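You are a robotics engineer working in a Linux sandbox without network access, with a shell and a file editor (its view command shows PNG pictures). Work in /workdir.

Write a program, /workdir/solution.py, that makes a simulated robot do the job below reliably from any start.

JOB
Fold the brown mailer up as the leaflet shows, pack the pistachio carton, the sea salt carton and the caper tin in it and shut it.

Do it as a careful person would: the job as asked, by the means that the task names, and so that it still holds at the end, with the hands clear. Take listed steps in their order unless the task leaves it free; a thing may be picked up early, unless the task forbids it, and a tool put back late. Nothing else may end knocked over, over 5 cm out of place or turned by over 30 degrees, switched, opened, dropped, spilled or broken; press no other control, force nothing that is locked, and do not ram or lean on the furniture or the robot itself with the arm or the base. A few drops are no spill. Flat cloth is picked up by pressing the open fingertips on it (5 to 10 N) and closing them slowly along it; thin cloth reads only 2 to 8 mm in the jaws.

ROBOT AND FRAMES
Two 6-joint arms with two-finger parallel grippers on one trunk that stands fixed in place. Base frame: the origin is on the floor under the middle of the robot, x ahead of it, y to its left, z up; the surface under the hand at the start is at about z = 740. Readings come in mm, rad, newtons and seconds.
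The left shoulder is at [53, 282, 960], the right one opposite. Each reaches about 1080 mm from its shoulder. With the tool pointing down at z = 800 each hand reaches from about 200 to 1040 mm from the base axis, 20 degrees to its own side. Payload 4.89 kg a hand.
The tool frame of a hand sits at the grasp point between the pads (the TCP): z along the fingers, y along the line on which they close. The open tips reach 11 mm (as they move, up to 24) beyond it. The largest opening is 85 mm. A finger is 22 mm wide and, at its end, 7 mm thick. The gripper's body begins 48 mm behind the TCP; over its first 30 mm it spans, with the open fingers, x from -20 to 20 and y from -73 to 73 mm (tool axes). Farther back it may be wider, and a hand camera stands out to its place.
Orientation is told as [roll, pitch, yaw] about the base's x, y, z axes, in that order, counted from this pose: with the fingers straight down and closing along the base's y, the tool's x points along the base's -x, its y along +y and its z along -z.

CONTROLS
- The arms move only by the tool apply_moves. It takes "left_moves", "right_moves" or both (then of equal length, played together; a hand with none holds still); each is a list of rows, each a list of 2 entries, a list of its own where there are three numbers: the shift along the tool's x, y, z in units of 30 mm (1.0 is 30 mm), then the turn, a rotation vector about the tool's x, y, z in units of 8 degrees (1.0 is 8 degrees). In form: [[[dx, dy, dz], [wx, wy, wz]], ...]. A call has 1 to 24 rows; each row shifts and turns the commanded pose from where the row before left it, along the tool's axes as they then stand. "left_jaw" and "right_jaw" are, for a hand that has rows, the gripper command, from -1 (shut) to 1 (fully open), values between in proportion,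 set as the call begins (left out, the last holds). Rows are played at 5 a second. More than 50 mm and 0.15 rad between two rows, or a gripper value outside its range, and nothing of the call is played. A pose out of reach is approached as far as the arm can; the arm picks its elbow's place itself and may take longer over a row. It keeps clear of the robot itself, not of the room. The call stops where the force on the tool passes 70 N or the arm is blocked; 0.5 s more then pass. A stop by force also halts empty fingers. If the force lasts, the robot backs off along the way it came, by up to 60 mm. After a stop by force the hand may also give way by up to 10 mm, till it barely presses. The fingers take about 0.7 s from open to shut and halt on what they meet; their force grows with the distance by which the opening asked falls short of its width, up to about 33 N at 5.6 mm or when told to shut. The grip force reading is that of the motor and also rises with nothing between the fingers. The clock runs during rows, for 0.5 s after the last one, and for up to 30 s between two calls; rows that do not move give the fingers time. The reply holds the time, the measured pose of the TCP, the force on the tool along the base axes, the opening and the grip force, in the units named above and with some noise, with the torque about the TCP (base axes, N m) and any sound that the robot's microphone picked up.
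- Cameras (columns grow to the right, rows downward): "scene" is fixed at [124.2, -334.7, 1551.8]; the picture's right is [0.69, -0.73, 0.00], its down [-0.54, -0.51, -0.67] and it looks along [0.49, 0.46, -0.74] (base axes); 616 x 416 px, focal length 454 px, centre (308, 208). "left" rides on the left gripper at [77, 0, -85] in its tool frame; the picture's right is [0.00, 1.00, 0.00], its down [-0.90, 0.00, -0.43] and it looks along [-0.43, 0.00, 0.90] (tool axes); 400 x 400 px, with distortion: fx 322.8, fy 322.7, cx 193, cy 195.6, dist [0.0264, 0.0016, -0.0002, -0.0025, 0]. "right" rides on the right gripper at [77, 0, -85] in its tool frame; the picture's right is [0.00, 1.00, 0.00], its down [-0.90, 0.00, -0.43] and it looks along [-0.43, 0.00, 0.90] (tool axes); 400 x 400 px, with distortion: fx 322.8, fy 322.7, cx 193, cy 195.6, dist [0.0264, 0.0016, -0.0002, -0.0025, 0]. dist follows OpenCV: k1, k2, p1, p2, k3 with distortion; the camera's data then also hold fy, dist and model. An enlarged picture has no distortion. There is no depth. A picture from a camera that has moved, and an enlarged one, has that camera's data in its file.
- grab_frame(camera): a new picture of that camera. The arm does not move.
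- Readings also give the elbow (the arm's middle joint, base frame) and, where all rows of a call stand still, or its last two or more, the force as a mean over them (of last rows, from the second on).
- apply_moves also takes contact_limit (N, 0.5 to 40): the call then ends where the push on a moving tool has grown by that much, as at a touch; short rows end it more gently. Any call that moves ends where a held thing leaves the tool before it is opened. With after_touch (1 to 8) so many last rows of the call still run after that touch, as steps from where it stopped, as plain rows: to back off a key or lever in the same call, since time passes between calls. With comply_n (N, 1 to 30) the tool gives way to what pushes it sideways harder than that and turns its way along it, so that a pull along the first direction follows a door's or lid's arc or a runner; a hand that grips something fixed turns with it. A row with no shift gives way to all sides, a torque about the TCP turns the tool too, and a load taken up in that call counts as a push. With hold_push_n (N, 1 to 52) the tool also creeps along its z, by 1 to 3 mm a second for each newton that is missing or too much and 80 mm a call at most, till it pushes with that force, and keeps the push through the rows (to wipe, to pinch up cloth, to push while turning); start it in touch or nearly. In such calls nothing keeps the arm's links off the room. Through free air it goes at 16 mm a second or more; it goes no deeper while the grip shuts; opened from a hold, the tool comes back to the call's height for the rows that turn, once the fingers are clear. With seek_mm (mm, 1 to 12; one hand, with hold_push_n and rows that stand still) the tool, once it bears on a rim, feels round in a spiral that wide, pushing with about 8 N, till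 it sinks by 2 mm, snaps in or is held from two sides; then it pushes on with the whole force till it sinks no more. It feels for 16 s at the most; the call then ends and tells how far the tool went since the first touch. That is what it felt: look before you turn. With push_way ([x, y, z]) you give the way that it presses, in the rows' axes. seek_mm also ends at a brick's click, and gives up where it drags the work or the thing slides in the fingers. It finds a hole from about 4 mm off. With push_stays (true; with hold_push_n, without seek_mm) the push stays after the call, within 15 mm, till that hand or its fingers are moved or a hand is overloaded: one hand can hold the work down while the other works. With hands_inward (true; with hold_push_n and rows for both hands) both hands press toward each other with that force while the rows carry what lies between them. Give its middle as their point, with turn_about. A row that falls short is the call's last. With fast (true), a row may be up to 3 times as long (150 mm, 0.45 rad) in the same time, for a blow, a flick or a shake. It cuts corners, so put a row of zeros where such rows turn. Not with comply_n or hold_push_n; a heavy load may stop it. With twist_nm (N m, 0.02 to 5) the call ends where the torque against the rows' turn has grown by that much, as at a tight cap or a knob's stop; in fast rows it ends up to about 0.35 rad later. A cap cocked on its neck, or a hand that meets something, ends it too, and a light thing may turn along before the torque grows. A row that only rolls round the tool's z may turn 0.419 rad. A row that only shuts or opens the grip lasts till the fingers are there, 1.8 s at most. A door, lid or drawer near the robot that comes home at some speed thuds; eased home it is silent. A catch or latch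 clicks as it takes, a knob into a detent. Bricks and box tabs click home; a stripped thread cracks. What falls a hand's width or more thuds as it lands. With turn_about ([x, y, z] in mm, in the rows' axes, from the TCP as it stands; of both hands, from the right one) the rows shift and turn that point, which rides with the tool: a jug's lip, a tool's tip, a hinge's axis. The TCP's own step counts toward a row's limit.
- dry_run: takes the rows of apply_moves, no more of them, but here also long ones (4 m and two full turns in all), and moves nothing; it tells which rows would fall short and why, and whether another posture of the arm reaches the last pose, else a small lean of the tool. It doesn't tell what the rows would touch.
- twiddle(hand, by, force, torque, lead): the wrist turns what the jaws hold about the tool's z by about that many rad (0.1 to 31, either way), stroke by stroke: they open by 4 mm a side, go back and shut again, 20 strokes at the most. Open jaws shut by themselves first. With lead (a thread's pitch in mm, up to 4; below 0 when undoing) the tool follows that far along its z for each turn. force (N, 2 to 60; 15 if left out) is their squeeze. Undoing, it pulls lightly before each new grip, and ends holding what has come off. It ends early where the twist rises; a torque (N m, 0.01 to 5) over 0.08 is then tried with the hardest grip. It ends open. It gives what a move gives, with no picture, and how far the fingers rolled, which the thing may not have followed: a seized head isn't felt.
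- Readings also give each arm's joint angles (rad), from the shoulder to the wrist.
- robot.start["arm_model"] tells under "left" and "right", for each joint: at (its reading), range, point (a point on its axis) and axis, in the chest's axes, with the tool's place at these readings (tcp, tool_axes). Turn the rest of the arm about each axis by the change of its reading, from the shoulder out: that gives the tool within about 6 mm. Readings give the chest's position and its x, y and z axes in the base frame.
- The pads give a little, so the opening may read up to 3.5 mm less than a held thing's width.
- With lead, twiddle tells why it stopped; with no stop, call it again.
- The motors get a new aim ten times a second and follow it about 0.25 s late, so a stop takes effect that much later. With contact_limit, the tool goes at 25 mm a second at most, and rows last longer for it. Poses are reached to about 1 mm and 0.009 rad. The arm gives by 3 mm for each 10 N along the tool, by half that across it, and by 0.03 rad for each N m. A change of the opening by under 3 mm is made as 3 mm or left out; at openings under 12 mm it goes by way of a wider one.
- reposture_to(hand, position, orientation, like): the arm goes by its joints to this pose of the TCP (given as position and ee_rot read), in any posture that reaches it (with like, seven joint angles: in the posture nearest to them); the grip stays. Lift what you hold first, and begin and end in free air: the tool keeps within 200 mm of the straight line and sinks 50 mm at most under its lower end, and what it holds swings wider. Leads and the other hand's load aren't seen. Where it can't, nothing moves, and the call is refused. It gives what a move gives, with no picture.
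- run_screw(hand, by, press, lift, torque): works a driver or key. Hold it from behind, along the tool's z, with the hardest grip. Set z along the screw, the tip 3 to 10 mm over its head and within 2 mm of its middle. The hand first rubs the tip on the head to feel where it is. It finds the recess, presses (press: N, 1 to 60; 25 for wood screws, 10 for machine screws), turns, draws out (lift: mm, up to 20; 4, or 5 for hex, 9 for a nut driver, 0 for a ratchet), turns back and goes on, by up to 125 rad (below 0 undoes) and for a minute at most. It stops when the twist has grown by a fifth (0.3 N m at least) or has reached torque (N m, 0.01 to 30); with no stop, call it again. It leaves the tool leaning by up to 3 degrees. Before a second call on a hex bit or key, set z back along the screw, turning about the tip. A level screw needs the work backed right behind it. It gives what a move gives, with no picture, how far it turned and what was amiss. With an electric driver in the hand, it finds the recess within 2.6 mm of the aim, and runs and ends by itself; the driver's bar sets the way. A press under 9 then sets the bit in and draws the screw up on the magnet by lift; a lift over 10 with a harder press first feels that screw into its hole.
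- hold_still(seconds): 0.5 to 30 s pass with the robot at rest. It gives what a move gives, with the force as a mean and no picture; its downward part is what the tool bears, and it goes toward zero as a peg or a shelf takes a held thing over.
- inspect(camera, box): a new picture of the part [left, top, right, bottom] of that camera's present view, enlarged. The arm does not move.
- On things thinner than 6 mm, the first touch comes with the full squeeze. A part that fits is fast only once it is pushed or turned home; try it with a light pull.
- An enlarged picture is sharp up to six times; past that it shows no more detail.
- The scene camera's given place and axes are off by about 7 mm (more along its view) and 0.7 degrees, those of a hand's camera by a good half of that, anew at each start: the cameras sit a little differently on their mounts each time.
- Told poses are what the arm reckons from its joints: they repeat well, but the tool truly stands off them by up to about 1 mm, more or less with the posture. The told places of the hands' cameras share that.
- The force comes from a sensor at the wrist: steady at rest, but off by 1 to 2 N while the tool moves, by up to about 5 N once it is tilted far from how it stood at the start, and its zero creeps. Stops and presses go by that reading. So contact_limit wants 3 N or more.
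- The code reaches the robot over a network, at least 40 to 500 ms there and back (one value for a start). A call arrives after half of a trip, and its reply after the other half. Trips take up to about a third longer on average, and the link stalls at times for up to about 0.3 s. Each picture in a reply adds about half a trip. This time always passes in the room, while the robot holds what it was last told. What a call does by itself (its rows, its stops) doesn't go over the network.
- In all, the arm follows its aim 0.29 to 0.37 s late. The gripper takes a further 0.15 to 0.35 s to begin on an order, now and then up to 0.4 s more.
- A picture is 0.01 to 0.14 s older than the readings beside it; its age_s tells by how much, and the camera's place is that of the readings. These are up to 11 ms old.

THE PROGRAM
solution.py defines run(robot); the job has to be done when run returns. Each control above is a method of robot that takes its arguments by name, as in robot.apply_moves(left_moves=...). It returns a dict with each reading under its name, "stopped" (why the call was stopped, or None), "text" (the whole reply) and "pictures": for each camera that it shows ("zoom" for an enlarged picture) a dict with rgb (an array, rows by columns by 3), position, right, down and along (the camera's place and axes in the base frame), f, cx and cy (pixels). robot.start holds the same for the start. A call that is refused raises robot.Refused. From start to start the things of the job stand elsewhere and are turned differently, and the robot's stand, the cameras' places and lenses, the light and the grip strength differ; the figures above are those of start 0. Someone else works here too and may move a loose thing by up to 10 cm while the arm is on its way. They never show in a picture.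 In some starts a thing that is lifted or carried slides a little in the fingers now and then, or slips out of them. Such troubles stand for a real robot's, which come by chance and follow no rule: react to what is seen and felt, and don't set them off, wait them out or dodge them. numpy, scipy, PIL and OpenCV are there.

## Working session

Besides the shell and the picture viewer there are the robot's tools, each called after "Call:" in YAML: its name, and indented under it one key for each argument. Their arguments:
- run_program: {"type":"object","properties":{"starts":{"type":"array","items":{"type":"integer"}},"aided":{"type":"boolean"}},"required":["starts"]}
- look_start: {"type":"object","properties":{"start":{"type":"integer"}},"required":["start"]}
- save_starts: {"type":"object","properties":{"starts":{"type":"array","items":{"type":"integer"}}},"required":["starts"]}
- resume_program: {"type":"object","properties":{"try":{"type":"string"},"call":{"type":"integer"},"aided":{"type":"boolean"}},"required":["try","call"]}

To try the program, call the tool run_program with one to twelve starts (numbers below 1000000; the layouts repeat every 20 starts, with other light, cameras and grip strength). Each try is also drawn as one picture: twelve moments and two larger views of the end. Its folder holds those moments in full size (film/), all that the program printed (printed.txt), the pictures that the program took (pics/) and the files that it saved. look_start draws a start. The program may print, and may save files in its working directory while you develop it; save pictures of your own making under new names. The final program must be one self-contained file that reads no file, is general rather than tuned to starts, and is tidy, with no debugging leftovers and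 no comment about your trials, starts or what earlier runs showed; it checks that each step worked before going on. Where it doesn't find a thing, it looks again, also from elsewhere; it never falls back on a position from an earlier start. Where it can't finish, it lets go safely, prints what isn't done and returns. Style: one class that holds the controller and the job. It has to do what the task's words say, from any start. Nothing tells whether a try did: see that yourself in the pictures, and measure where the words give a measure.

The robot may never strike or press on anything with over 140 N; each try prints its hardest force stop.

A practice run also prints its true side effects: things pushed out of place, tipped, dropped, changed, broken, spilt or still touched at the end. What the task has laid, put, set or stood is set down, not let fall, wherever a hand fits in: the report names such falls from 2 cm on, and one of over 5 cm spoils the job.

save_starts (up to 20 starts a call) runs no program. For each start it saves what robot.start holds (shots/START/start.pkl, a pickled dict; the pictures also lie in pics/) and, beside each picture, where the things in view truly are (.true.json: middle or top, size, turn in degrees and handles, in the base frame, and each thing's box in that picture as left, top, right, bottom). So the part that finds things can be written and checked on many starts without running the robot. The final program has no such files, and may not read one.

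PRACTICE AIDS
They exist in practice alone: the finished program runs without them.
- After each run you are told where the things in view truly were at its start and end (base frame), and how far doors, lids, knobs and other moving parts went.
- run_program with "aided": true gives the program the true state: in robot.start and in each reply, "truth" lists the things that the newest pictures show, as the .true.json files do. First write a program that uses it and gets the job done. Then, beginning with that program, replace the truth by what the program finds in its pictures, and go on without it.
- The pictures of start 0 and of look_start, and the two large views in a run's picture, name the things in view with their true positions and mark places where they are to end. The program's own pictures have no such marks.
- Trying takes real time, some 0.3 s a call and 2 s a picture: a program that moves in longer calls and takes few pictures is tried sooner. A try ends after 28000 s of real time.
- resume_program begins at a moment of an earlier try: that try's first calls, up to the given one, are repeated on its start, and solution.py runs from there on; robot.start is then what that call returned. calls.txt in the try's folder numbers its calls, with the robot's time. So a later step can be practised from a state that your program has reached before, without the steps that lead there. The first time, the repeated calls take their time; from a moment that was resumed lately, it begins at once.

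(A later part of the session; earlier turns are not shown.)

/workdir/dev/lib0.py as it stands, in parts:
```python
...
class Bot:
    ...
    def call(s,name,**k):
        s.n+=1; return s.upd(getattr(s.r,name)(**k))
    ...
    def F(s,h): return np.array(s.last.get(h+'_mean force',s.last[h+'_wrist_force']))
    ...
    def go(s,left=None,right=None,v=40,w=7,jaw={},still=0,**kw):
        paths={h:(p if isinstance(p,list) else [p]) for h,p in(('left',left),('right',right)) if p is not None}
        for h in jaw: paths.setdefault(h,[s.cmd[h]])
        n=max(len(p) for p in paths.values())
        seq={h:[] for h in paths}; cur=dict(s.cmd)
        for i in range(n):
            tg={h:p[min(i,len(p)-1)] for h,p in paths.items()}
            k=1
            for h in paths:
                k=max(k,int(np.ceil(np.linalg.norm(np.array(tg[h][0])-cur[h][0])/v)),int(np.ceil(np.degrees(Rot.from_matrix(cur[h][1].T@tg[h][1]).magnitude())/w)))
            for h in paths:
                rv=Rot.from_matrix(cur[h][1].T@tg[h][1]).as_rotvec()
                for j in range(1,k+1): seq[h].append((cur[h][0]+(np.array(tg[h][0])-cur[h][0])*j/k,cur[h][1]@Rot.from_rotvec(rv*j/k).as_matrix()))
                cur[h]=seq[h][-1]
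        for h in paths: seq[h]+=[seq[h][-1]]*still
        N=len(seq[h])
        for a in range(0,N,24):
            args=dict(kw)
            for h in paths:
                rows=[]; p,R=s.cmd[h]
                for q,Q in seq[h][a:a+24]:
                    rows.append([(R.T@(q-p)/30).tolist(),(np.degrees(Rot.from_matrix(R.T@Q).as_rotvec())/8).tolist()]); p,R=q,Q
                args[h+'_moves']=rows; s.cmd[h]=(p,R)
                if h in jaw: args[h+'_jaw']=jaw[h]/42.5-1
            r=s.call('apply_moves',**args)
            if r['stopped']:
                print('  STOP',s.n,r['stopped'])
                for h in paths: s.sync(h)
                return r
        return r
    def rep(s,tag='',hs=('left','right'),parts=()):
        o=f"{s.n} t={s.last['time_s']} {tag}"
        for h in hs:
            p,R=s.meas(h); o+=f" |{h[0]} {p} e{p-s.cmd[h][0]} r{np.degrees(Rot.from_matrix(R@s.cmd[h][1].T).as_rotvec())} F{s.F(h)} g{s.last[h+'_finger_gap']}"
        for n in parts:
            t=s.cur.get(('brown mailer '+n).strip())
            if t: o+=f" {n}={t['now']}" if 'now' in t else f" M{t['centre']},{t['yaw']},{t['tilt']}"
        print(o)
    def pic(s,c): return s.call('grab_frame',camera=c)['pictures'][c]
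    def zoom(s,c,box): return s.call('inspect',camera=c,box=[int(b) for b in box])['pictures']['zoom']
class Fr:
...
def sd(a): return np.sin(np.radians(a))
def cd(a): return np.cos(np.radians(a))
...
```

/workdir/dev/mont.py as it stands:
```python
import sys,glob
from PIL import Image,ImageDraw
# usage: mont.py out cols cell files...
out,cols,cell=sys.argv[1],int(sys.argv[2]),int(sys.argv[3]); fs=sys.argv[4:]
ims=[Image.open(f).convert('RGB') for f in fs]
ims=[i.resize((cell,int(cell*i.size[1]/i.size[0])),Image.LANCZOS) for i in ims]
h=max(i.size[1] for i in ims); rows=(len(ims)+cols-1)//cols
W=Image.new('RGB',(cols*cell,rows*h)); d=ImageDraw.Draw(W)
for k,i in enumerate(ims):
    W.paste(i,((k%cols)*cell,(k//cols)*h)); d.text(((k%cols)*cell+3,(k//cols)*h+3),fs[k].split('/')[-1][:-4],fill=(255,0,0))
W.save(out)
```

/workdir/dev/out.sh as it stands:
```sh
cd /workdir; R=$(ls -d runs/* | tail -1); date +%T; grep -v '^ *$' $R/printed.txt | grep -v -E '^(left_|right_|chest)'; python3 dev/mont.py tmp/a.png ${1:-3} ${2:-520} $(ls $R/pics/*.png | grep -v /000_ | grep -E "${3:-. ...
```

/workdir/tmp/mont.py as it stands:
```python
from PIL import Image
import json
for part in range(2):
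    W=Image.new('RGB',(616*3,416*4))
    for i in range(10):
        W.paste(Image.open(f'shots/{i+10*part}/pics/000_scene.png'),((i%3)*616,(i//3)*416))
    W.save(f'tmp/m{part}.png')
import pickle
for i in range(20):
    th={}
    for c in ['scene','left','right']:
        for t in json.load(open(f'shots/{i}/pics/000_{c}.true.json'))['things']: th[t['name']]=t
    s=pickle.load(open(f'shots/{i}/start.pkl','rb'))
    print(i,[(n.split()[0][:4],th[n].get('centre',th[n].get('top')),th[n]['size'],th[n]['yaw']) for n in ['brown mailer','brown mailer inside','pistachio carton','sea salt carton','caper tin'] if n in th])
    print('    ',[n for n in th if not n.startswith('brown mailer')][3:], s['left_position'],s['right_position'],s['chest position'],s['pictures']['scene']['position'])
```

View /workdir/tmp/a.png

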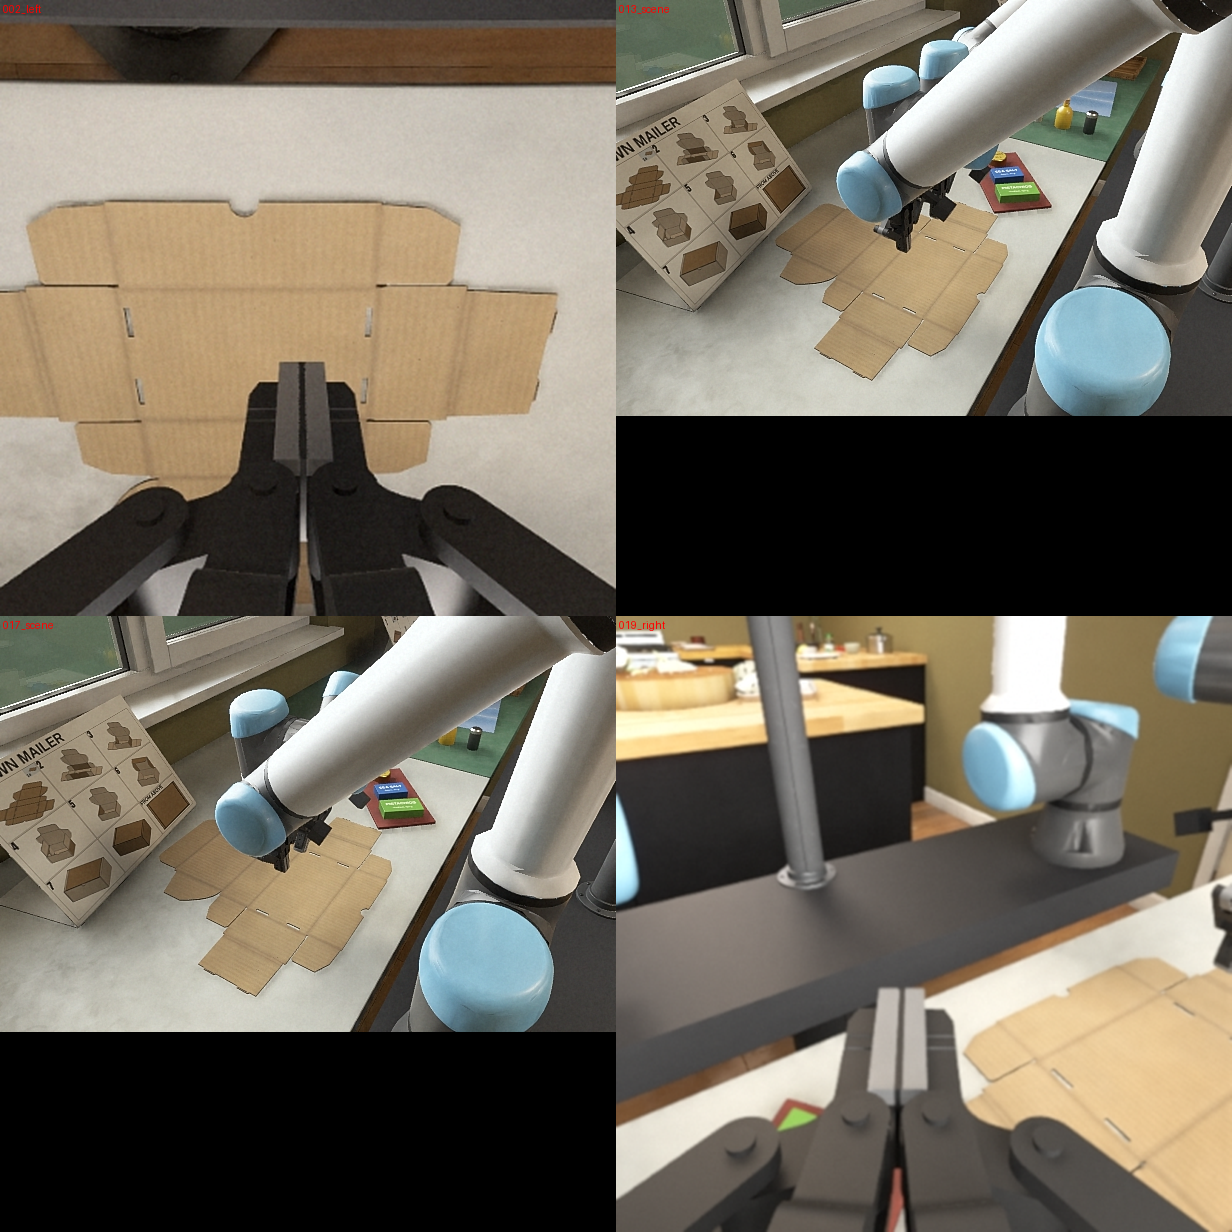

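```bash
cd /workdir; cat >> dev/lib0.py <<'E'
FLAT={'':(0,0),'back wall':(0,98),'lid':(0,194.5),'front wall':(0,-98),'tuck flap':(0,287.3)}
for sn,sg in(('left',-1),('right',1)):
    for n,(x,y) in {'back ear':(128.7,96.8),'front ear':(128.7,-96.8),'outer wall':(137.4,0),'wall top':(174.8,0),'inner wall':(211.6,0),'lid wing':(117.3,195.3)}.items(): FLAT[sn+' '+n]=(sg*x,y)
def flat_frame(b):
    A=[];B=[]
    for n,p in FLAT.items():
        t=b.th.get(('brown mailer '+n).strip())
        if t: A.append(complex(*p)); B.append(complex(*t['centre'][:2]))
    A=np.array(A);B=np.array(B); a=np.angle(np.sum((B-B.mean())*np.conj(A-A.mean()))); o=B.mean()-A.mean()*np.exp(1j*a)
    print('frame',o,np.degrees(a)); return Fr(o.real,o.imag,np.degrees(a))
E
sed -i "s/            if r\['stopped'\]:/            for ln in r['text'].split('\\\\n'):\n                if 'reach' in ln or 'sound' in ln or 'heard' in ln: print('  !!',s.n,ln)\n            if r['stopped']:/; s/print('  STOP',s.n,r\['stopped'\])/print('  STOP',s.n,r['stopped'][:90])/" dev/lib0.py
cat > dev/e2.py <<'E'
def run(robot):
    b=Bot(robot); M=flat_frame(b); P=M.pose
    zr=(-sd(30),0,-cd(30))
    b.go(left=P([-40,-145,250]),right=P([200,20,200],zr),jaw={'left':0,'right':0}); b.pic('left')
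    b.go(left=P([-70,-148,12]),right=P([70,20,12],zr)); b.rep('',parts=['','front wall'])
    b.go(right=P([70,20,-2],zr),v=3,still=2); b.rep('touch',['right'])
    b.go(left=P([-70,-148,-5]),v=1.5,contact_limit=3); b.rep('touch')
    for z in(-2,-1,0,.5):
        b.go(left=P([-70,-148,z]),still=3); b.rep(z,['left'])
    for y in (-145,-144,-143,-142):
        b.go(left=P([-70,y,z]),still=2); b.rep(y,['left'],parts=['','front wall'])
    for a in (3,6,10,15,20,30,40,50,60):
        r=67
        b.go(left=P([-70,-64-r*cd(a)-1.5*sd(a)-11,z+r*sd(a)]),still=2,v=3); b.rep(a,['left'],parts=['','front wall'])
        if a in(20,60): b.zoom('scene',[200,150,450,400])
    p,R=b.cmd['left']; b.go(left=(p+[-50,0,0],R),still=3,v=10); b.rep('off',parts=['','front wall'])
    for i in range(2): b.call('hold_still',seconds=5); b.rep('wait',[],parts=['','front wall'])
    b.zoom('scene',[200,150,450,400]); b.rep('wait',[],parts=['','front wall'])
    print(' '*3000)
E
cat dev/lib0.py dev/e2.py > solution.py
```

```text
(no output)
```

Call:
run_program:
  starts: [8]
  aided: true

```text
start 8: the program ran to its end; ended at 56 s after 28 calls; force stops 0; side effects: kit is still touched; picture: runs/006_start8/film.png
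truly, at the start (base frame, mm): brown mailer middle [512.0, 212.0, 741.0], turned -93.0 degrees; pistachio carton middle [619.0, -320.0, 759.0], turned 28.0 degrees; brown mailer inside top [516.0, 212.0, 743.0], turned -93.0 degrees; sea salt carton middle [577.0, -252.0, 758.0], turned 31.0 degrees; caper tin middle [533.0, -179.0, 758.0], turned 31.0 degrees; red parts board middle [577.0, -252.0, 744.0], turned 31.0 degrees; brown mailer back wall middle [610.0, 208.0, 741.0], turned to -0.0 degrees (shut 90.0, open 0.0); brown mailer front wall middle [414.0, 217.0, 741.0], turned to 0.0 degrees (shut 90.0, open 0.0); brown mailer left outer wall middle [518.0, 350.0, 741.0], turned to 0.0 degrees (shut 90.0, open 0.0); brown mailer right outer wall middle [506.0, 75.0, 741.0], turned to 0.0 degrees (shut 90.0, open 0.0); brown mailer left back ear middle [614.0, 337.0, 741.0], turned to 0.0 degrees (shut 90.0, open 0.0); brown mailer left front ear middle [421.0, 345.0, 741.0], turned to -0.0 degrees (shut 90.0, open 0.0); brown mailer right back ear middle [603.0, 79.0, 741.0], turned to 0.0 degrees (shut 90.0, open 0.0); brown mailer right front ear middle [410.0, 88.0, 741.0], turned to -0.0 degrees (shut 90.0, open 0.0); brown mailer left wall top middle [520.0, 387.0, 741.0], turned to 0.0 degrees (shut 90.0, open 0.0); brown mailer right wall top middle [504.0, 38.0, 741.0], turned to 0.0 degrees (shut 90.0, open 0.0)
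truly, at the end (base frame, mm): brown mailer middle [513.0, 212.0, 741.0], turned -93.0 degrees; pistachio carton middle [619.0, -320.0, 759.0], turned 28.0 degrees; brown mailer inside top [517.0, 212.0, 743.0], turned -93.0 degrees; sea salt carton middle [577.0, -252.0, 758.0], turned 31.0 degrees; brown mailer right outer wall middle [506.0, 75.0, 741.0], turned to 0.0 degrees (shut 90.0, open 0.0); brown mailer right back ear middle [603.0, 79.0, 742.0], turned to 0.0 degrees (shut 90.0, open 0.0); brown mailer right wall top middle [504.0, 38.0, 741.0], turned to -0.0 degrees (shut 90.0, open 0.0); brown mailer back wall middle [611.0, 208.0, 741.0], turned to -0.0 degrees (shut 90.0, open 0.0); brown mailer left front ear middle [423.0, 346.0, 742.0], turned to 0.0 degrees (shut 90.0, open 0.0); brown mailer front wall middle [415.0, 217.0, 742.0], turned to 0.3 degrees (shut 90.0, open 0.0); brown mailer right front ear middle [410.0, 89.0, 742.0], turned to 0.0 degrees (shut 90.0, open 0.0); brown mailer right inner wall middle [502.0, 1.0, 741.0], turned to 0.0 degrees (shut 90.0, open 0.0); brown mailer right lid wing middle [702.0, 85.0, 742.0], turned to 0.0 degrees (shut 90.0, open 0.0); brown mailer left outer wall middle [520.0, 350.0, 741.0], turned to -0.0 degrees (shut 90.0, open 0.0); brown mailer lid middle [707.0, 203.0, 741.0], turned to 0.0 degrees (shut 90.0, open 0.0); brown mailer left wall top middle [522.0, 387.0, 741.0], turned to -0.0 degrees (shut 90.0, open 0.0)
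truly, parts that move: brown mailer back wall turns from 90 (shut) to 0 (open) degrees: -0 at the start, -0 to -0 on the way, -0 at the end; brown mailer front wall turns from 90 (shut) to 0 (open) degrees: 0 at the start, 0 to 0.3 on the way, 0.3 at the end; brown mailer left outer wall turns from 90 (shut) to 0 (open) degrees: 0 at the start, 0 to 0 on the way, -0 at the end; brown mailer right outer wall turns from 90 (shut) to 0 (open) degrees: 0 at the start, 0 to 0 on the way, 0 at the end; brown mailer left back ear turns from 90 (shut) to 0 (open) degrees: 0 at the start, 0 to 0 on the way, 0 at the end; brown mailer left front ear turns from 90 (shut) to 0 (open) degrees: -0 at the start, -0 to -0 on the way, 0 at the end; brown mailer right back ear turns from 90 (shut) to 0 (open) degrees: 0 at the start, 0 to 0 on the way, 0 at the end; brown mailer right front ear turns from 90 (shut) to 0 (open) degrees: -0 at the start, -0 to -0 on the way, 0 at the end
```

```bash
bash /workdir/dev/out.sh 3 500 zoom
```

```text
05:05:14
frame (512+212.36363636363637j) -92.53287918601154
3 t=5.0  |l [367.1 288.3 776.1] e[-0.1 -0.5  0.1] r[ 0.1 -0.1  0. ] F[ 0.  -0.3  0.1] g0.0 |r [528.1 130.1 773.4] e[-0.3  0.5  0.6] r[-0.2 -0.2  0.1] F[-1.8 -0.8  0.1] g0.0 M[512.0, 212.0, 741.0],-93.0,0 front wall=0.0
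4 t=7.3 touch |r [528.4 129.8 765.2] e[0.  0.2 6.4] r[ 0.3 -0.3  0.1] F[-5.1 -2.9 13.7] g0.0
  STOP 5 stopped in row 11 (left hand): the force on the tool changed by as much as was asked; the 
5 t=10.3 touch |l [366.8 288.5 763.9] e[0. 0. 0.] r[0. 0. 0.] F[ 0.1 -0.4  0.2] g0.0 |r [528.7 129.9 766.3] e[0.3 0.3 7.5] r[ 0.4 -0.3  0.2] F[-2.7 -1.3  2.6] g0.0
6 t=12.0 -2 |l [367.2 288.5 763.9] e[-0.  -0.3  1.9] r[ 0.1 -0.1  0. ] F[-3.4 -0.2  6.7] g0.0
7 t=13.7 -1 |l [367.2 288.5 763.9] e[-0.  -0.3  0.9] r[ 0.1 -0.1  0. ] F[-1.1 -0.2  3.4] g0.0
8 t=15.4 0 |l [367.1 288.5 763.9] e[-0.1 -0.3 -0.1] r[ 0.1 -0.1  0. ] F[-0.2 -0.3  0.3] g0.0
9 t=17.1 0.5 |l [367.2 288.5 763.9] e[-0.  -0.3 -0.6] r[ 0.1 -0.1  0. ] F[-0.3 -0.3  0.1] g0.0
10 t=18.6 -145 |l [370.3 288.4 764.2] e[ 0.1 -0.3 -0.3] r[ 0.1 -0.1  0. ] F[-0.4 -0.2 -0.3] g0.0 M[512.0, 213.0, 741.0],-92.0,0 front wall=0.0
11 t=20.1 -144 |l [371.5 288.6 764. ] e[ 0.3 -0.1 -0.5] r[ 0.1 -0.1  0. ] F[-0.4  0.1 -0.3] g0.0 M[512.0, 213.0, 741.0],-92.0,0 front wall=0.0
12 t=21.6 -143 |l [372.5 288.4 764.1] e[ 0.3 -0.2 -0.4] r[ 0.1 -0.1  0. ] F[-0.2 -0.2 -0.1] g0.0 M[512.0, 213.0, 741.0],-92.0,0 front wall=0.0
13 t=23.2 -142 |l [373.2 288.6 764. ] e[-0.   0.  -0.5] r[ 0.1 -0.1  0. ] F[-1.1  0.2  0.1] g0.0 M[513.0, 212.0, 741.0],-93.0,0 front wall=0.0
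14 t=24.9 3 |l [373.9 288.6 768. ] e[ 0.7  0.  -0. ] r[ 0.1 -0.2  0. ] F[-0.4 -0.2 -0.3] g0.0 M[513.0, 213.0, 741.0],-93.0,0 front wall=0.3
15 t=26.6 6 |l [373.8 288.8 771.1] e[ 0.4  0.2 -0.4] r[ 0.1 -0.1  0. ] F[-0.1 -0.  -0.5] g0.0 M[513.0, 213.0, 741.0],-93.0,0 front wall=0.3
16 t=28.3 10 |l [374.7 288.5 776.3] e[ 0.7 -0.   0.2] r[ 0.1 -0.2  0. ] F[-0.  -0.2 -0.5] g0.0 M[513.0, 213.0, 741.0],-93.0,0 front wall=0.3
17 t=30.1 15 |l [375.7 288.6 781.6] e[ 0.6  0.1 -0.2] r[ 0.1 -0.1  0. ] F[-0.2 -0.4 -0.4] g0.0 M[513.0, 213.0, 741.0],-93.0,0 front wall=0.3
18 t=31.8 20 |l [377.4 288.7 787.1] e[ 0.6  0.3 -0.3] r[ 0.1 -0.2  0. ] F[-0.6  0.  -0.7] g0.0 M[513.0, 213.0, 741.0],-93.0,0 front wall=0.3
20 t=34.5 30 |l [382.5 288.6 797.4] e[ 1.   0.4 -0.6] r[ 0.1 -0.1  0. ] F[-0.4 -0.4 -0.5] g0.0 M[513.0, 213.0, 741.0],-93.0,0 front wall=0.3
21 t=36.6 40 |l [388.6 287.9 807.4] e[ 0.7 -0.  -0.2] r[ 0.1 -0.1  0. ] F[-0.4 -0.5 -0.2] g0.0 M[513.0, 213.0, 741.0],-93.0,0 front wall=0.3
22 t=38.7 50 |l [396.5 288.  815.4] e[ 0.5  0.4 -0.4] r[ 0.1 -0.1  0. ] F[-0.3 -0.3 -0.4] g0.0 M[513.0, 213.0, 741.0],-93.0,0 front wall=0.3
23 t=40.8 60 |l [405.9 287.2 822. ] e[ 0.5  0.1 -0.5] r[ 0.1 -0.1  0. ] F[-0.5 -0.4 -0.4] g0.0 M[513.0, 213.0, 741.0],-93.0,0 front wall=0.3
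25 t=43.8 off |l [355.8 287.2 822.2] e[ 0.4  0.1 -0.3] r[ 0.1 -0.1  0. ] F[ 0.3 -0.5 -0.2] g0.0 |r [528.9 129.8 766.2] e[0.5 0.2 7.4] r[ 0.4 -0.3  0.1] F[-1.3 -0.8  3.6] g0.0 M[513.0, 212.0, 741.0],-93.0,0 front wall=0.3
26 t=49.6 wait M[513.0, 212.0, 741.0],-93.0,0 front wall=0.3
27 t=55.5 wait M[513.0, 212.0, 741.0],-93.0,0 front wall=0.3
28 t=55.5 wait M[513.0, 212.0, 741.0],-93.0,0 front wall=0.3
```

```bash
cd /workdir; cat > dev/e2.py <<'E'
def run(robot):
    b=Bot(robot); M=flat_frame(b); P=M.pose
    zr=(-sd(30),0,-cd(30)); xr=(1,0,0); FW=['','front wall']
    b.go(left=P([-25,-165,250]),right=P([200,20,200],zr,xr),jaw={'left':0,'right':30}); b.pic('left')
    b.go(left=P([-25,-148,12]),right=P([20,35,8],zr,xr)); b.rep('',parts=FW)
    b.go(right=b.cmd['right'],still=8,hold_push_n=20,push_stays=True); b.rep('touch',['right'])
    z=0.4
    b.go(left=P([-25,-148,z]),still=1); b.rep(z,['left'])
    for y in (-144,-143,-142):
        b.go(left=P([-25,y,z]),still=2); b.rep(y,['left'],parts=FW)
    for a in (2,5,10,20,30,45,60):
        r=67
        b.go(left=P([-25,-64-r*cd(a)-1.5*sd(a)-11,z+r*sd(a)]),still=2,v=3); b.rep(a,['left'],parts=FW)
        if a in(60,): b.zoom('scene',[200,150,450,400])
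    p,R=b.cmd['left']; b.go(left=(p+[-50,0,-20],R),still=3,v=10); b.rep('off',parts=FW)
    for i in range(2): b.call('hold_still',seconds=3); b.rep('wait',[],parts=FW)
    print(' '*3000)
E
cat dev/lib0.py dev/e2.py > solution.py
```

```text
(no output)
```

Call:
run_program:
  starts: [8]
  aided: true

```text
start 8: the program ran to its end; ended at 41 s after 19 calls; force stops 0; side effects: kit is still touched; picture: runs/007_start8/film.png
truly, at the start (base frame, mm): brown mailer middle [512.0, 212.0, 741.0], turned -93.0 degrees; pistachio carton middle [619.0, -320.0, 759.0], turned 28.0 degrees; brown mailer inside top [516.0, 212.0, 743.0], turned -93.0 degrees; sea salt carton middle [577.0, -252.0, 758.0], turned 31.0 degrees; caper tin middle [533.0, -179.0, 758.0], turned 31.0 degrees; red parts board middle [577.0, -252.0, 744.0], turned 31.0 degrees; brown mailer back wall middle [610.0, 208.0, 741.0], turned to -0.0 degrees (shut 90.0, open 0.0); brown mailer front wall middle [414.0, 217.0, 741.0], turned to 0.0 degrees (shut 90.0, open 0.0); brown mailer left outer wall middle [518.0, 350.0, 741.0], turned to 0.0 degrees (shut 90.0, open 0.0); brown mailer right outer wall middle [506.0, 75.0, 741.0], turned to 0.0 degrees (shut 90.0, open 0.0); brown mailer left back ear middle [614.0, 337.0, 741.0], turned to 0.0 degrees (shut 90.0, open 0.0); brown mailer left front ear middle [421.0, 345.0, 741.0], turned to -0.0 degrees (shut 90.0, open 0.0); brown mailer right back ear middle [603.0, 79.0, 741.0], turned to 0.0 degrees (shut 90.0, open 0.0); brown mailer right front ear middle [410.0, 88.0, 741.0], turned to -0.0 degrees (shut 90.0, open 0.0); brown mailer left wall top middle [520.0, 387.0, 741.0], turned to 0.0 degrees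 (shut 90.0, open 0.0); brown mailer right wall top middle [504.0, 38.0, 741.0], turned to 0.0 degrees (shut 90.0, open 0.0)
truly, at the end (base frame, mm): brown mailer middle [513.0, 217.0, 741.0], turned -93.0 degrees; pistachio carton middle [619.0, -320.0, 759.0], turned 28.0 degrees; brown mailer inside top [517.0, 217.0, 743.0], turned -93.0 degrees; sea salt carton middle [577.0, -252.0, 758.0], turned 31.0 degrees; brown mailer back wall middle [611.0, 213.0, 741.0], turned to 0.0 degrees (shut 90.0, open 0.0); brown mailer front wall middle [416.0, 221.0, 742.0], turned to 0.0 degrees (shut 90.0, open 0.0); brown mailer right outer wall middle [507.0, 80.0, 742.0], turned to 0.0 degrees (shut 90.0, open 0.0); brown mailer right back ear middle [604.0, 84.0, 742.0], turned to 0.0 degrees (shut 90.0, open 0.0); brown mailer left front ear middle [423.0, 350.0, 742.0], turned to 0.0 degrees (shut 90.0, open 0.0); brown mailer right wall top middle [506.0, 42.0, 742.0], turned to -0.0 degrees (shut 90.0, open 0.0); brown mailer right front ear middle [411.0, 93.0, 742.0], turned to 0.0 degrees (shut 90.0, open 0.0); brown mailer lid middle [708.0, 208.0, 741.0], turned to -0.0 degrees (shut 90.0, open 0.0); brown mailer left back ear middle [616.0, 341.0, 742.0], turned to 0.0 degrees (shut 90.0, open 0.0); brown mailer left outer wall middle [520.0, 354.0, 741.0], turned to 0.0 degrees (shut 90.0, open 0.0); brown mailer right inner wall middle [504.0, 6.0, 742.0], turned to -0.0 degrees (shut 90.0, open 0.0); brown mailer right lid wing middle [703.0, 91.0, 742.0], turned to 0.0 degrees (shut 90.0, open 0.0)
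truly, parts that move: brown mailer back wall turns from 90 (shut) to 0 (open) degrees: -0 at the start, -0 to -0 on the way, 0 at the end; brown mailer front wall turns from 90 (shut) to 0 (open) degrees: 0 at the start, 0 to 0 on the way, 0 at the end; brown mailer left outer wall turns from 90 (shut) to 0 (open) degrees: 0 at the start, 0 to 0 on the way, 0 at the end; brown mailer right outer wall turns from 90 (shut) to 0 (open) degrees: 0 at the start, 0 to 0 on the way, 0 at the end; brown mailer left back ear turns from 90 (shut) to 0 (open) degrees: 0 at the start, 0 to 0 on the way, 0 at the end; brown mailer left front ear turns from 90 (shut) to 0 (open) degrees: -0 at the start, -0 to -0 on the way, 0 at the end; brown mailer right back ear turns from 90 (shut) to 0 (open) degrees: 0 at the start, 0 to 0 on the way, 0 at the end; brown mailer right front ear turns from 90 (shut) to 0 (open) degrees: -0 at the start, -0 to -0 on the way, 0 at the end
```

```bash
bash /workdir/dev/out.sh 3 500 zoom
```

```text
05:07:08
frame (512+212.36363636363637j) -92.53287918601154
3 t=6.5  |l [363.9 243.6 776.3] e[-1.3 -0.3  0.3] r[ 0.   0.1 -0.2] F[-0.6  0.   0.3] g0.0 |r [545.4 179.4 769.8] e[-0.2  0.6  1. ] r[ 0.  -0.  -0.1] F[-1.4 -1.   2.3] g30.4 M[512.0, 214.0, 741.0],-93.0,0 front wall=0.0
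4 t=9.2 touch |r [546.4 181.8 769.2] e[0.8 3.  0.4] r[ 0.1 -0.2 -0.1] F[-2.9 -6.9 15.8] g30.8
5 t=10.6 0.4 |l [363.8 244.1 765. ] e[-1.4  0.2  0.6] r[-0.1 -0.1 -0.2] F[-0.2 -0.5  0.3] g0.0
6 t=12.1 -144 |l [368.4 243.6 764.4] e[-0.8 -0.1  0. ] r[-0.1 -0.1 -0.2] F[-0.  -0.2 -0.1] g0.0 M[513.0, 217.0, 741.0],-93.0,0 front wall=0.0
7 t=13.6 -143 |l [369.4 243.1 764.7] e[-0.8 -0.6  0.3] r[-0.1 -0.1 -0.2] F[-0.1 -0.1 -0.1] g0.0 M[513.0, 217.0, 741.0],-93.0,0 front wall=0.0
8 t=15.1 -142 |l [370.  242.9 764.8] e[-1.2 -0.7  0.4] r[-0.1 -0.1 -0.2] F[-0.1 -0.3  0. ] g0.0 M[513.0, 217.0, 741.0],-93.0,0 front wall=0.0
9 t=16.7 2 |l [370.1 242.6 767.4] e[-1.1 -1.   0.7] r[-0.1 -0.1 -0.2] F[-0.2  0.  -0.4] g0.0 M[513.0, 217.0, 741.0],-93.0,0 front wall=0.0
10 t=18.4 5 |l [370.2 243.6 770.8] e[-1.2 -0.   0.6] r[-0.1 -0.1 -0.2] F[-0.1 -0.4 -0.3] g0.0 M[513.0, 217.0, 741.0],-93.0,0 front wall=0.0
11 t=20.1 10 |l [371.1 243.4 776.3] e[-0.9 -0.2  0.3] r[-0.1 -0.1 -0.2] F[-0.1 -0.1 -0.5] g0.0 M[513.0, 217.0, 741.0],-93.0,0 front wall=0.0
12 t=22.2 20 |l [374.2 243.2 787.2] e[-0.6 -0.3 -0.1] r[-0.1 -0.1 -0.2] F[ 0.1 -0.2 -0.3] g0.0 M[513.0, 217.0, 741.0],-93.0,0 front wall=0.0
13 t=24.4 30 |l [378.7 242.4 797.8] e[-0.8 -0.9 -0.1] r[-0.1 -0.1 -0.2] F[-0.3 -0.4 -0.5] g0.0 M[513.0, 217.0, 741.0],-93.0,0 front wall=0.0
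14 t=26.9 45 |l [389.2 241.8 811.9] e[-0.6 -1.   0.1] r[-0.1 -0.1 -0.2] F[-0.2 -0.3 -0.3] g0.0 M[513.0, 217.0, 741.0],-93.0,0 front wall=0.0
15 t=29.5 60 |l [402.7 241.8 822.5] e[-0.7 -0.4  0.1] r[-0.1 -0.1 -0.2] F[-0.4 -0.5 -0.3] g0.0 M[513.0, 217.0, 741.0],-93.0,0 front wall=0.0
17 t=32.8 off |l [352.9 241.7 803. ] e[-0.5 -0.5  0.6] r[-0.1 -0.1 -0.2] F[ 0.1 -0.3  0. ] g0.0 |r [546.3 182.3 769.2] e[0.7 3.5 0.4] r[ 0.2 -0.3 -0.2] F[-2.7 -6.8 17.7] g30.8 M[513.0, 217.0, 741.0],-93.0,0 front wall=0.0
18 t=36.6 wait M[513.0, 217.0, 741.0],-93.0,0 front wall=0.0
19 t=40.4 wait M[513.0, 217.0, 741.0],-93.0,0 front wall=0.0
```

```bash
cd /workdir; cat > dev/e2.py <<'E'
def run(robot):
    b=Bot(robot); M=flat_frame(b); P=M.pose
    FW=['','front wall']
    z=0.4
    def arc(a,r=67): return P([-25,-64-r*cd(a)-1.5*sd(a)-11,z+r*sd(a)])
    for y in (-143,-142,-141,-140,-139,-138,-137):
        b.go(left=P([-25,y,z]),still=2); b.rep(y,['left'],parts=FW)
        if b.F('left')[0]<-6: break
    r=-y-75
    for a in (2,5,10,20,30,45,60):
        b.go(left=arc(a,r),still=2,v=3); b.rep(a,['left'],parts=FW)
        if a in(60,): b.zoom('scene',[200,150,450,400])
    p,R=b.cmd['left']; b.go(left=(p+[-50,0,-20],R),still=3,v=10); b.rep('off',parts=FW)
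    for i in range(2): b.call('hold_still',seconds=3); b.rep('wait',[],parts=FW)
    print(' '*3000)
E
cat dev/lib0.py dev/e2.py > solution.py
```

```text
(no output)
```

Call:
resume_program:
  try: "007_start8"
  call: 5
  aided: true

```text
start 8: the program ran to its end; ended at 44 s after 16 calls; force stops 0; side effects: kit is still touched; picture: runs/008_start8/film.png
truly, at the start (base frame, mm): brown mailer middle [512.0, 212.0, 741.0], turned -93.0 degrees; pistachio carton middle [619.0, -320.0, 759.0], turned 28.0 degrees; brown mailer inside top [516.0, 212.0, 743.0], turned -93.0 degrees; sea salt carton middle [577.0, -252.0, 758.0], turned 31.0 degrees; caper tin middle [533.0, -179.0, 758.0], turned 31.0 degrees; red parts board middle [577.0, -252.0, 744.0], turned 31.0 degrees; brown mailer back wall middle [610.0, 208.0, 741.0], turned to -0.0 degrees (shut 90.0, open 0.0); brown mailer front wall middle [414.0, 217.0, 741.0], turned to 0.0 degrees (shut 90.0, open 0.0); brown mailer left outer wall middle [518.0, 350.0, 741.0], turned to 0.0 degrees (shut 90.0, open 0.0); brown mailer right outer wall middle [506.0, 75.0, 741.0], turned to 0.0 degrees (shut 90.0, open 0.0); brown mailer left back ear middle [614.0, 337.0, 741.0], turned to 0.0 degrees (shut 90.0, open 0.0); brown mailer left front ear middle [421.0, 345.0, 741.0], turned to -0.0 degrees (shut 90.0, open 0.0); brown mailer right back ear middle [603.0, 79.0, 741.0], turned to 0.0 degrees (shut 90.0, open 0.0); brown mailer right front ear middle [410.0, 88.0, 741.0], turned to -0.0 degrees (shut 90.0, open 0.0); brown mailer left wall top middle [520.0, 387.0, 741.0], turned to 0.0 degrees (shut 90.0, open 0.0); brown mailer right wall top middle [504.0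, 38.0, 741.0], turned to 0.0 degrees (shut 90.0, open 0.0)
truly, at the end (base frame, mm): brown mailer middle [517.0, 218.0, 741.0], turned -93.0 degrees; pistachio carton middle [619.0, -320.0, 759.0], turned 28.0 degrees; brown mailer inside top [521.0, 218.0, 743.0], turned -93.0 degrees; sea salt carton middle [577.0, -252.0, 758.0], turned 31.0 degrees; brown mailer back wall middle [615.0, 213.0, 741.0], turned to 0.0 degrees (shut 90.0, open 0.0); brown mailer front wall middle [419.0, 223.0, 742.0], turned to 0.7 degrees (shut 90.0, open 0.0); brown mailer right outer wall middle [510.0, 81.0, 742.0], turned to 0.0 degrees (shut 90.0, open 0.0); brown mailer right back ear middle [607.0, 85.0, 742.0], turned to 0.0 degrees (shut 90.0, open 0.0); brown mailer left front ear middle [426.0, 351.0, 742.0], turned to 0.0 degrees (shut 90.0, open 0.0); brown mailer right wall top middle [508.0, 43.0, 742.0], turned to -0.0 degrees (shut 90.0, open 0.0); brown mailer right front ear middle [414.0, 94.0, 742.0], turned to 0.0 degrees (shut 90.0, open 0.0); brown mailer lid middle [711.0, 209.0, 741.0], turned to -0.0 degrees (shut 90.0, open 0.0); brown mailer left outer wall middle [523.0, 355.0, 742.0], turned to 0.0 degrees (shut 90.0, open 0.0); brown mailer left back ear middle [620.0, 342.0, 742.0], turned to 0.0 degrees (shut 90.0, open 0.0); brown mailer right inner wall middle [506.0, 7.0, 742.0], turned to -0.0 degrees (shut 90.0, open 0.0); brown mailer right lid wing middle [706.0, 91.0, 742.0], turned to 0.0 degrees (shut 90.0, open 0.0)
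truly, parts that move: brown mailer back wall turns from 90 (shut) to 0 (open) degrees: -0 at the start, -0 to -0 on the way, 0 at the end; brown mailer front wall turns from 90 (shut) to 0 (open) degrees: 0 at the start, 0 to 3.9 on the way, 0.7 at the end; brown mailer left outer wall turns from 90 (shut) to 0 (open) degrees: 0 at the start, 0 to 0 on the way, 0 at the end; brown mailer right outer wall turns from 90 (shut) to 0 (open) degrees: 0 at the start, 0 to 0 on the way, 0 at the end; brown mailer left back ear turns from 90 (shut) to 0 (open) degrees: 0 at the start, 0 to 0 on the way, 0 at the end; brown mailer left front ear turns from 90 (shut) to 0 (open) degrees: -0 at the start, -0 to -0 on the way, 0 at the end; brown mailer right back ear turns from 90 (shut) to 0 (open) degrees: 0 at the start, 0 to 0 on the way, 0 at the end; brown mailer right front ear turns from 90 (shut) to 0 (open) degrees: -0 at the start, -0 to -0 on the way, 0 at the end
```

```bash
bash /workdir/dev/out.sh 3 500 zoom
```

```text
05:09:09
frame (513.4327429519341+216.65799386432423j) -92.66310989132835
1 t=12.1 -143 |l [371.9 247.1 764. ] e[ 0.2 -1.2 -0.4] r[-0. -0. -0.] F[-1.3  0.3 -0.1] g0.0 M[513.0, 217.0, 741.0],-93.0,0 front wall=0.0
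2 t=13.7 -142 |l [372.4 247.4 764.2] e[-0.3 -0.8 -0.2] r[ 0.   0.3 -0. ] F[-4.1  0.8  0.2] g0.0 M[514.0, 217.0, 741.0],-93.0,0 front wall=0.0
3 t=15.1 -141 |l [372.8 247.6 764.2] e[-0.9 -0.6 -0.2] r[ 0.1  0.4 -0. ] F[-5.3  0.9  0.4] g0.0 M[514.0, 217.0, 741.0],-93.0,0 front wall=0.0
4 t=17.6 -140 |l [374.8 247.8 764.3] e[ 0.1 -0.3 -0.1] r[ 0.   0.3 -0. ] F[-6.   1.1  0.7] g0.0 M[516.0, 218.0, 741.0],-93.0,0 front wall=-0.0
5 t=19.2 -139 |l [375.  247.8 763.9] e[-0.7 -0.3 -0.5] r[ 0.   0.4 -0. ] F[-6.1  0.8  1. ] g0.0 M[516.0, 218.0, 741.0],-93.0,0 front wall=-0.0
6 t=20.7 2 |l [375.  247.6 765.8] e[-0.7 -0.5 -0.8] r[ 0.   0.4 -0. ] F[-5.4  0.9 -0.5] g0.0 M[516.0, 218.0, 741.0],-93.0,0 front wall=1.4
7 t=22.4 5 |l [375.4 248.2 768.4] e[-0.5  0.1 -1.6] r[ 0.1  0.4 -0. ] F[-5.5  1.2 -1.5] g0.0 M[517.0, 218.0, 741.0],-93.0,0 front wall=3.9
8 t=24.1 10 |l [377.2 247.2 775.3] e[ 0.7 -0.9 -0.2] r[ 0.   0.1 -0. ] F[-0.2 -0.1 -0.4] g0.0 M[517.0, 218.0, 741.0],-93.0,0 front wall=0.7
9 t=26.2 20 |l [380.3 246.7 786. ] e[ 1.2 -1.2 -0.3] r[ 0.   0.1 -0. ] F[-0.3 -0.3 -0.5] g0.0 M[517.0, 218.0, 741.0],-93.0,0 front wall=0.7
10 t=28.4 30 |l [384.6 246.6 796. ] e[ 1.  -1.1 -0.4] r[ 0.   0.1 -0. ] F[-0.3 -0.3 -0.7] g0.0 M[517.0, 218.0, 741.0],-93.0,0 front wall=0.7
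11 t=30.9 45 |l [394.3 246.5 809.1] e[ 0.9 -0.8 -0.6] r[ 0.   0.1 -0. ] F[-0.3 -0.6 -0.3] g0.0 M[517.0, 218.0, 741.0],-93.0,0 front wall=0.7
12 t=33.4 60 |l [407.1 245.6 818.8] e[ 0.7 -1.1 -1. ] r[ 0.   0.1 -0. ] F[-0.4 -0.2 -0.4] g0.0 M[517.0, 218.0, 741.0],-93.0,0 front wall=0.7
14 t=36.7 off |l [357.7 245.5 800.1] e[ 1.3 -1.2  0.3] r[ 0.   0.1 -0. ] F[ 0.1 -0.6  0.1] g0.0 |r [546.5 184.3 768.9] e[ 0.   2.4 -0.5] r[ 0.2 -0.3  0.4] F[-2.7 -4.5 19.7] g30.8 M[517.0, 218.0, 741.0],-93.0,0 front wall=0.7
15 t=40.5 wait M[517.0, 218.0, 741.0],-93.0,0 front wall=0.7
16 t=44.4 wait M[517.0, 218.0, 741.0],-93.0,0 front wall=0.7
```

```bash
cd /workdir; cat >> dev/lib0.py <<'E'
def press(b,h,n,way=(0,0,-1),still=8):
    R=b.cmd[h][1]; b.go(**{h:b.cmd[h]},still=still,hold_push_n=n,push_stays=True,push_way=(R.T@np.array(way,float)).tolist())
E
cat > dev/e2.py <<'E'
def run(robot):
    b=Bot(robot); M=flat_frame(b); P=M.pose
    zr=(-sd(30),0,-cd(30)); xr=(1,0,0); FW=['','front wall']
    b.go(left=P([-25,-165,250]),right=P([200,20,200],zr,xr),jaw={'left':0,'right':30}); b.pic('left')
    b.go(left=P([-25,-148,12]),right=P([20,45,9],zr,xr)); b.rep('',parts=FW)
    press(b,'right',40); b.rep('touch',['right'])
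    z=0.3
    b.go(left=P([-25,-148,z]),still=1); b.rep(z,['left'])
    def arc(a,r=67): return P([-25,-64-r*cd(a)-1.5*sd(a)-11,z+r*sd(a)])
    for y in (-143,-141,-139,-138,-137,-136,-135):
        b.go(left=P([-25,y,z]),still=2); b.rep(y,['left'],parts=FW)
        if b.F('left')[0]<-11: break
    r=-y-75
    for a in (2,4,6,8,10,13,16,20,25,30,40,50,60,70,80,90):
        b.go(left=arc(a,r),still=2,v=3); b.rep(a,['left'],parts=FW)
        if a>10 and b.cur['brown mailer front wall']['now']<3: break
    p,R=b.cmd['left']; b.go(left=(p+[-50,0,-10],R),still=3,v=10); b.rep('off',parts=FW)
    for i in range(2): b.call('hold_still',seconds=3); b.rep('wait',[],parts=FW)
    b.zoom('scene',[200,150,450,400])
    print(' '*3000)
E
cat dev/lib0.py dev/e2.py > solution.py
```

```text
(no output)
```

Call:
run_program:
  starts: [8]
  aided: true

```text
start 8: the program ran to its end; ended at 41 s after 21 calls; force stops 0; side effects: kit is still touched; kit back is still touched; picture: runs/009_start8/film.png
truly, at the start (base frame, mm): brown mailer middle [512.0, 212.0, 741.0], turned -93.0 degrees; pistachio carton middle [619.0, -320.0, 759.0], turned 28.0 degrees; brown mailer inside top [516.0, 212.0, 743.0], turned -93.0 degrees; sea salt carton middle [577.0, -252.0, 758.0], turned 31.0 degrees; caper tin middle [533.0, -179.0, 758.0], turned 31.0 degrees; red parts board middle [577.0, -252.0, 744.0], turned 31.0 degrees; brown mailer back wall middle [610.0, 208.0, 741.0], turned to -0.0 degrees (shut 90.0, open 0.0); brown mailer front wall middle [414.0, 217.0, 741.0], turned to 0.0 degrees (shut 90.0, open 0.0); brown mailer left outer wall middle [518.0, 350.0, 741.0], turned to 0.0 degrees (shut 90.0, open 0.0); brown mailer right outer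 wall middle [506.0, 75.0, 741.0], turned to 0.0 degrees (shut 90.0, open 0.0); brown mailer left back ear middle [614.0, 337.0, 741.0], turned to 0.0 degrees (shut 90.0, open 0.0); brown mailer left front ear middle [421.0, 345.0, 741.0], turned to -0.0 degrees (shut 90.0, open 0.0); brown mailer right back ear middle [603.0, 79.0, 741.0], turned to 0.0 degrees (shut 90.0, open 0.0); brown mailer right front ear middle [410.0, 88.0, 741.0], turned to -0.0 degrees (shut 90.0, open 0.0); brown mailer left wall top middle [520.0, 387.0, 741.0], turned to 0.0 degrees (shut 90.0, open 0.0); brown mailer right wall top middle [504.0, 38.0, 741.0], turned to 0.0 degrees (shut 90.0, open 0.0)
truly, at the end (base frame, mm): brown mailer middle [515.0, 214.0, 741.0], turned -93.0 degrees; pistachio carton middle [619.0, -320.0, 759.0], turned 28.0 degrees; brown mailer inside top [519.0, 214.0, 743.0], turned -93.0 degrees; sea salt carton middle [577.0, -252.0, 758.0], turned 31.0 degrees; brown mailer back wall middle [613.0, 209.0, 741.0], turned to 0.0 degrees (shut 90.0, open 0.0); brown mailer front wall middle [417.0, 219.0, 742.0], turned to -0.0 degrees (shut 90.0, open 0.0); brown mailer right back ear middle [605.0, 80.0, 742.0], turned to 0.0 degrees (shut 90.0, open 0.0); brown mailer right outer wall middle [508.0, 77.0, 742.0], turned to 0.0 degrees (shut 90.0, open 0.0); brown mailer left front ear middle [425.0, 347.0, 742.0], turned to 0.0 degrees (shut 90.0, open 0.0); brown mailer right wall top middle [506.0, 39.0, 742.0], turned to -0.0 degrees (shut 90.0, open 0.0); brown mailer lid middle [709.0, 204.0, 741.0], turned to -0.0 degrees (shut 90.0, open 0.0); brown mailer left back ear middle [618.0, 338.0, 742.0], turned to 0.0 degrees (shut 90.0, open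 0.0); brown mailer right front ear middle [412.0, 90.0, 742.0], turned to 0.0 degrees (shut 90.0, open 0.0); brown mailer right lid wing middle [704.0, 87.0, 742.0], turned to 0.0 degrees (shut 90.0, open 0.0); brown mailer left outer wall middle [522.0, 351.0, 742.0], turned to 0.0 degrees (shut 90.0, open 0.0); brown mailer right inner wall middle [504.0, 3.0, 742.0], turned to -0.0 degrees (shut 90.0, open 0.0)
truly, parts that move: brown mailer back wall turns from 90 (shut) to 0 (open) degrees: -0 at the start, -0 to -0 on the way, 0 at the end; brown mailer front wall turns from 90 (shut) to 0 (open) degrees: 0 at the start, 0 to 8.2 on the way, -0 at the end; brown mailer left outer wall turns from 90 (shut) to 0 (open) degrees: 0 at the start, 0 to 0 on the way, 0 at the end; brown mailer right outer wall turns from 90 (shut) to 0 (open) degrees: 0 at the start, 0 to 0 on the way, 0 at the end; brown mailer left back ear turns from 90 (shut) to 0 (open) degrees: 0 at the start, 0 to 0 on the way, 0 at the end; brown mailer left front ear turns from 90 (shut) to 0 (open) degrees: -0 at the start, -0 to -0 on the way, 0 at the end; brown mailer right back ear turns from 90 (shut) to 0 (open) degrees: 0 at the start, 0 to 0 on the way, 0 at the end; brown mailer right front ear turns from 90 (shut) to 0 (open) degrees: -0 at the start, -0 to -0 on the way, 0 at the end
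```

```bash
bash /workdir/dev/out.sh 3 500 zoom
```

```text
05:11:20
frame (512+212.36363636363637j) -92.53287918601154
3 t=6.5  |l [363.5 243.7 776.1] e[-1.7 -0.2  0.1] r[ 0.   0.1 -0.2] F[-0.4 -0.1  0.2] g0.0 |r [555.9 178.9 769.8] e[0.4 0.5 0. ] r[ 0.  -0.  -0.1] F[-2.2 -1.3  2.3] g30.4 M[513.0, 214.0, 741.0],-93.0,0 front wall=0.0
4 t=9.2 touch |r [556.7 178.3 768.8] e[ 1.2 -0.1 -1. ] r[ 0.9 -0.   0. ] F[-7.3 -5.  33. ] g31.9
5 t=11.4 0.3 |l [364.8 243.5 763.9] e[-0.4 -0.4 -0.4] r[-0.  -0.1 -0.2] F[0.1 0.  0.3] g0.0
6 t=12.9 -143 |l [369.8 243.2 764.9] e[-0.4 -0.5  0.6] r[-0.  -0.1 -0.2] F[-0.4 -0.2 -0.3] g0.0 M[513.0, 214.0, 741.0],-93.0,0 front wall=0.0
7 t=14.4 -141 |l [371.2 242.9 764.1] e[-1.  -0.7 -0.2] r[-0.   0.  -0.2] F[-3.   0.1  0.2] g0.0 M[513.0, 214.0, 741.0],-93.0,0 front wall=-0.0
8 t=15.9 -139 |l [371.4 242.9 764.2] e[-2.8 -0.6 -0.1] r[ 0.   0.3 -0.2] F[-6.9  0.6  0.2] g0.0 M[513.0, 214.0, 741.0],-93.0,0 front wall=-0.0
9 t=17.4 -138 |l [371.7 243.1 764.2] e[-3.5 -0.3 -0.1] r[ 0.   0.5 -0.2] F[-9.2  0.9  0.9] g0.0 M[513.0, 214.0, 741.0],-93.0,0 front wall=-0.0
10 t=18.9 -137 |l [373.2 243.4 764. ] e[-3.   0.  -0.3] r[ 0.   0.5 -0.2] F[-9.2  1.2  0.9] g0.0 M[514.0, 214.0, 741.0],-93.0,0 front wall=-0.0
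11 t=20.4 -136 |l [373.5 243.6 764. ] e[-3.7  0.3 -0.3] r[ 0.   0.6 -0.2] F[-11.4   1.    1.9] g0.0 M[514.0, 214.0, 741.0],-93.0,0 front wall=-0.0
12 t=21.9 2 |l [373.4 243.7 765.5] e[-3.8  0.3 -0.9] r[ 0.   0.6 -0.2] F[-9.2  0.3 -0.7] g0.0 M[515.0, 214.0, 741.0],-93.0,0 front wall=1.2
13 t=23.5 4 |l [373.8 243.7 767.9] e[-3.5  0.4 -0.7] r[ 0.1  0.6 -0.2] F[-8.9  3.5 -1. ] g0.0 M[515.0, 214.0, 741.0],-93.0,0 front wall=3.2
14 t=25.0 6 |l [373.7 243.6 769.6] e[-3.7  0.3 -1.1] r[ 0.1  0.6 -0.2] F[-9.   1.8 -1.2] g0.0 M[515.0, 214.0, 741.0],-93.0,0 front wall=4.5
15 t=26.5 8 |l [374.  243.6 771.8] e[-3.6  0.3 -1. ] r[ 0.   0.5 -0.2] F[-7.9  0.3 -1.6] g0.0 M[515.0, 214.0, 741.0],-93.0,0 front wall=6.4
16 t=28.0 10 |l [374.3 243.9 773.8] e[-3.6  0.6 -1.1] r[ 0.   0.5 -0.2] F[-8.   0.1 -1.6] g0.0 M[515.0, 214.0, 741.0],-93.0,0 front wall=8.2
17 t=29.7 13 |l [378.1 243.6 778.3] e[-0.4  0.3  0.3] r[-0.1 -0.1 -0.2] F[-1.  -0.2 -0.2] g0.0 M[515.0, 214.0, 741.0],-93.0,0 front wall=-0.0
18 t=32.4 off |l [328.5 242.6 768.3] e[ 0.  -0.7  0.3] r[-0.  -0.1 -0.2] F[ 0.1 -0.1 -0.1] g0.0 |r [558.4 178.3 768.9] e[ 2.9 -0.1 -0.9] r[ 1.  -0.2 -0. ] F[-5.4 -4.7 40.2] g31.2 M[515.0, 214.0, 741.0],-93.0,0 front wall=-0.0
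19 t=36.2 wait M[515.0, 214.0, 741.0],-93.0,0 front wall=-0.0
20 t=40.1 wait M[515.0, 214.0, 741.0],-93.0,0 front wall=-0.0
```

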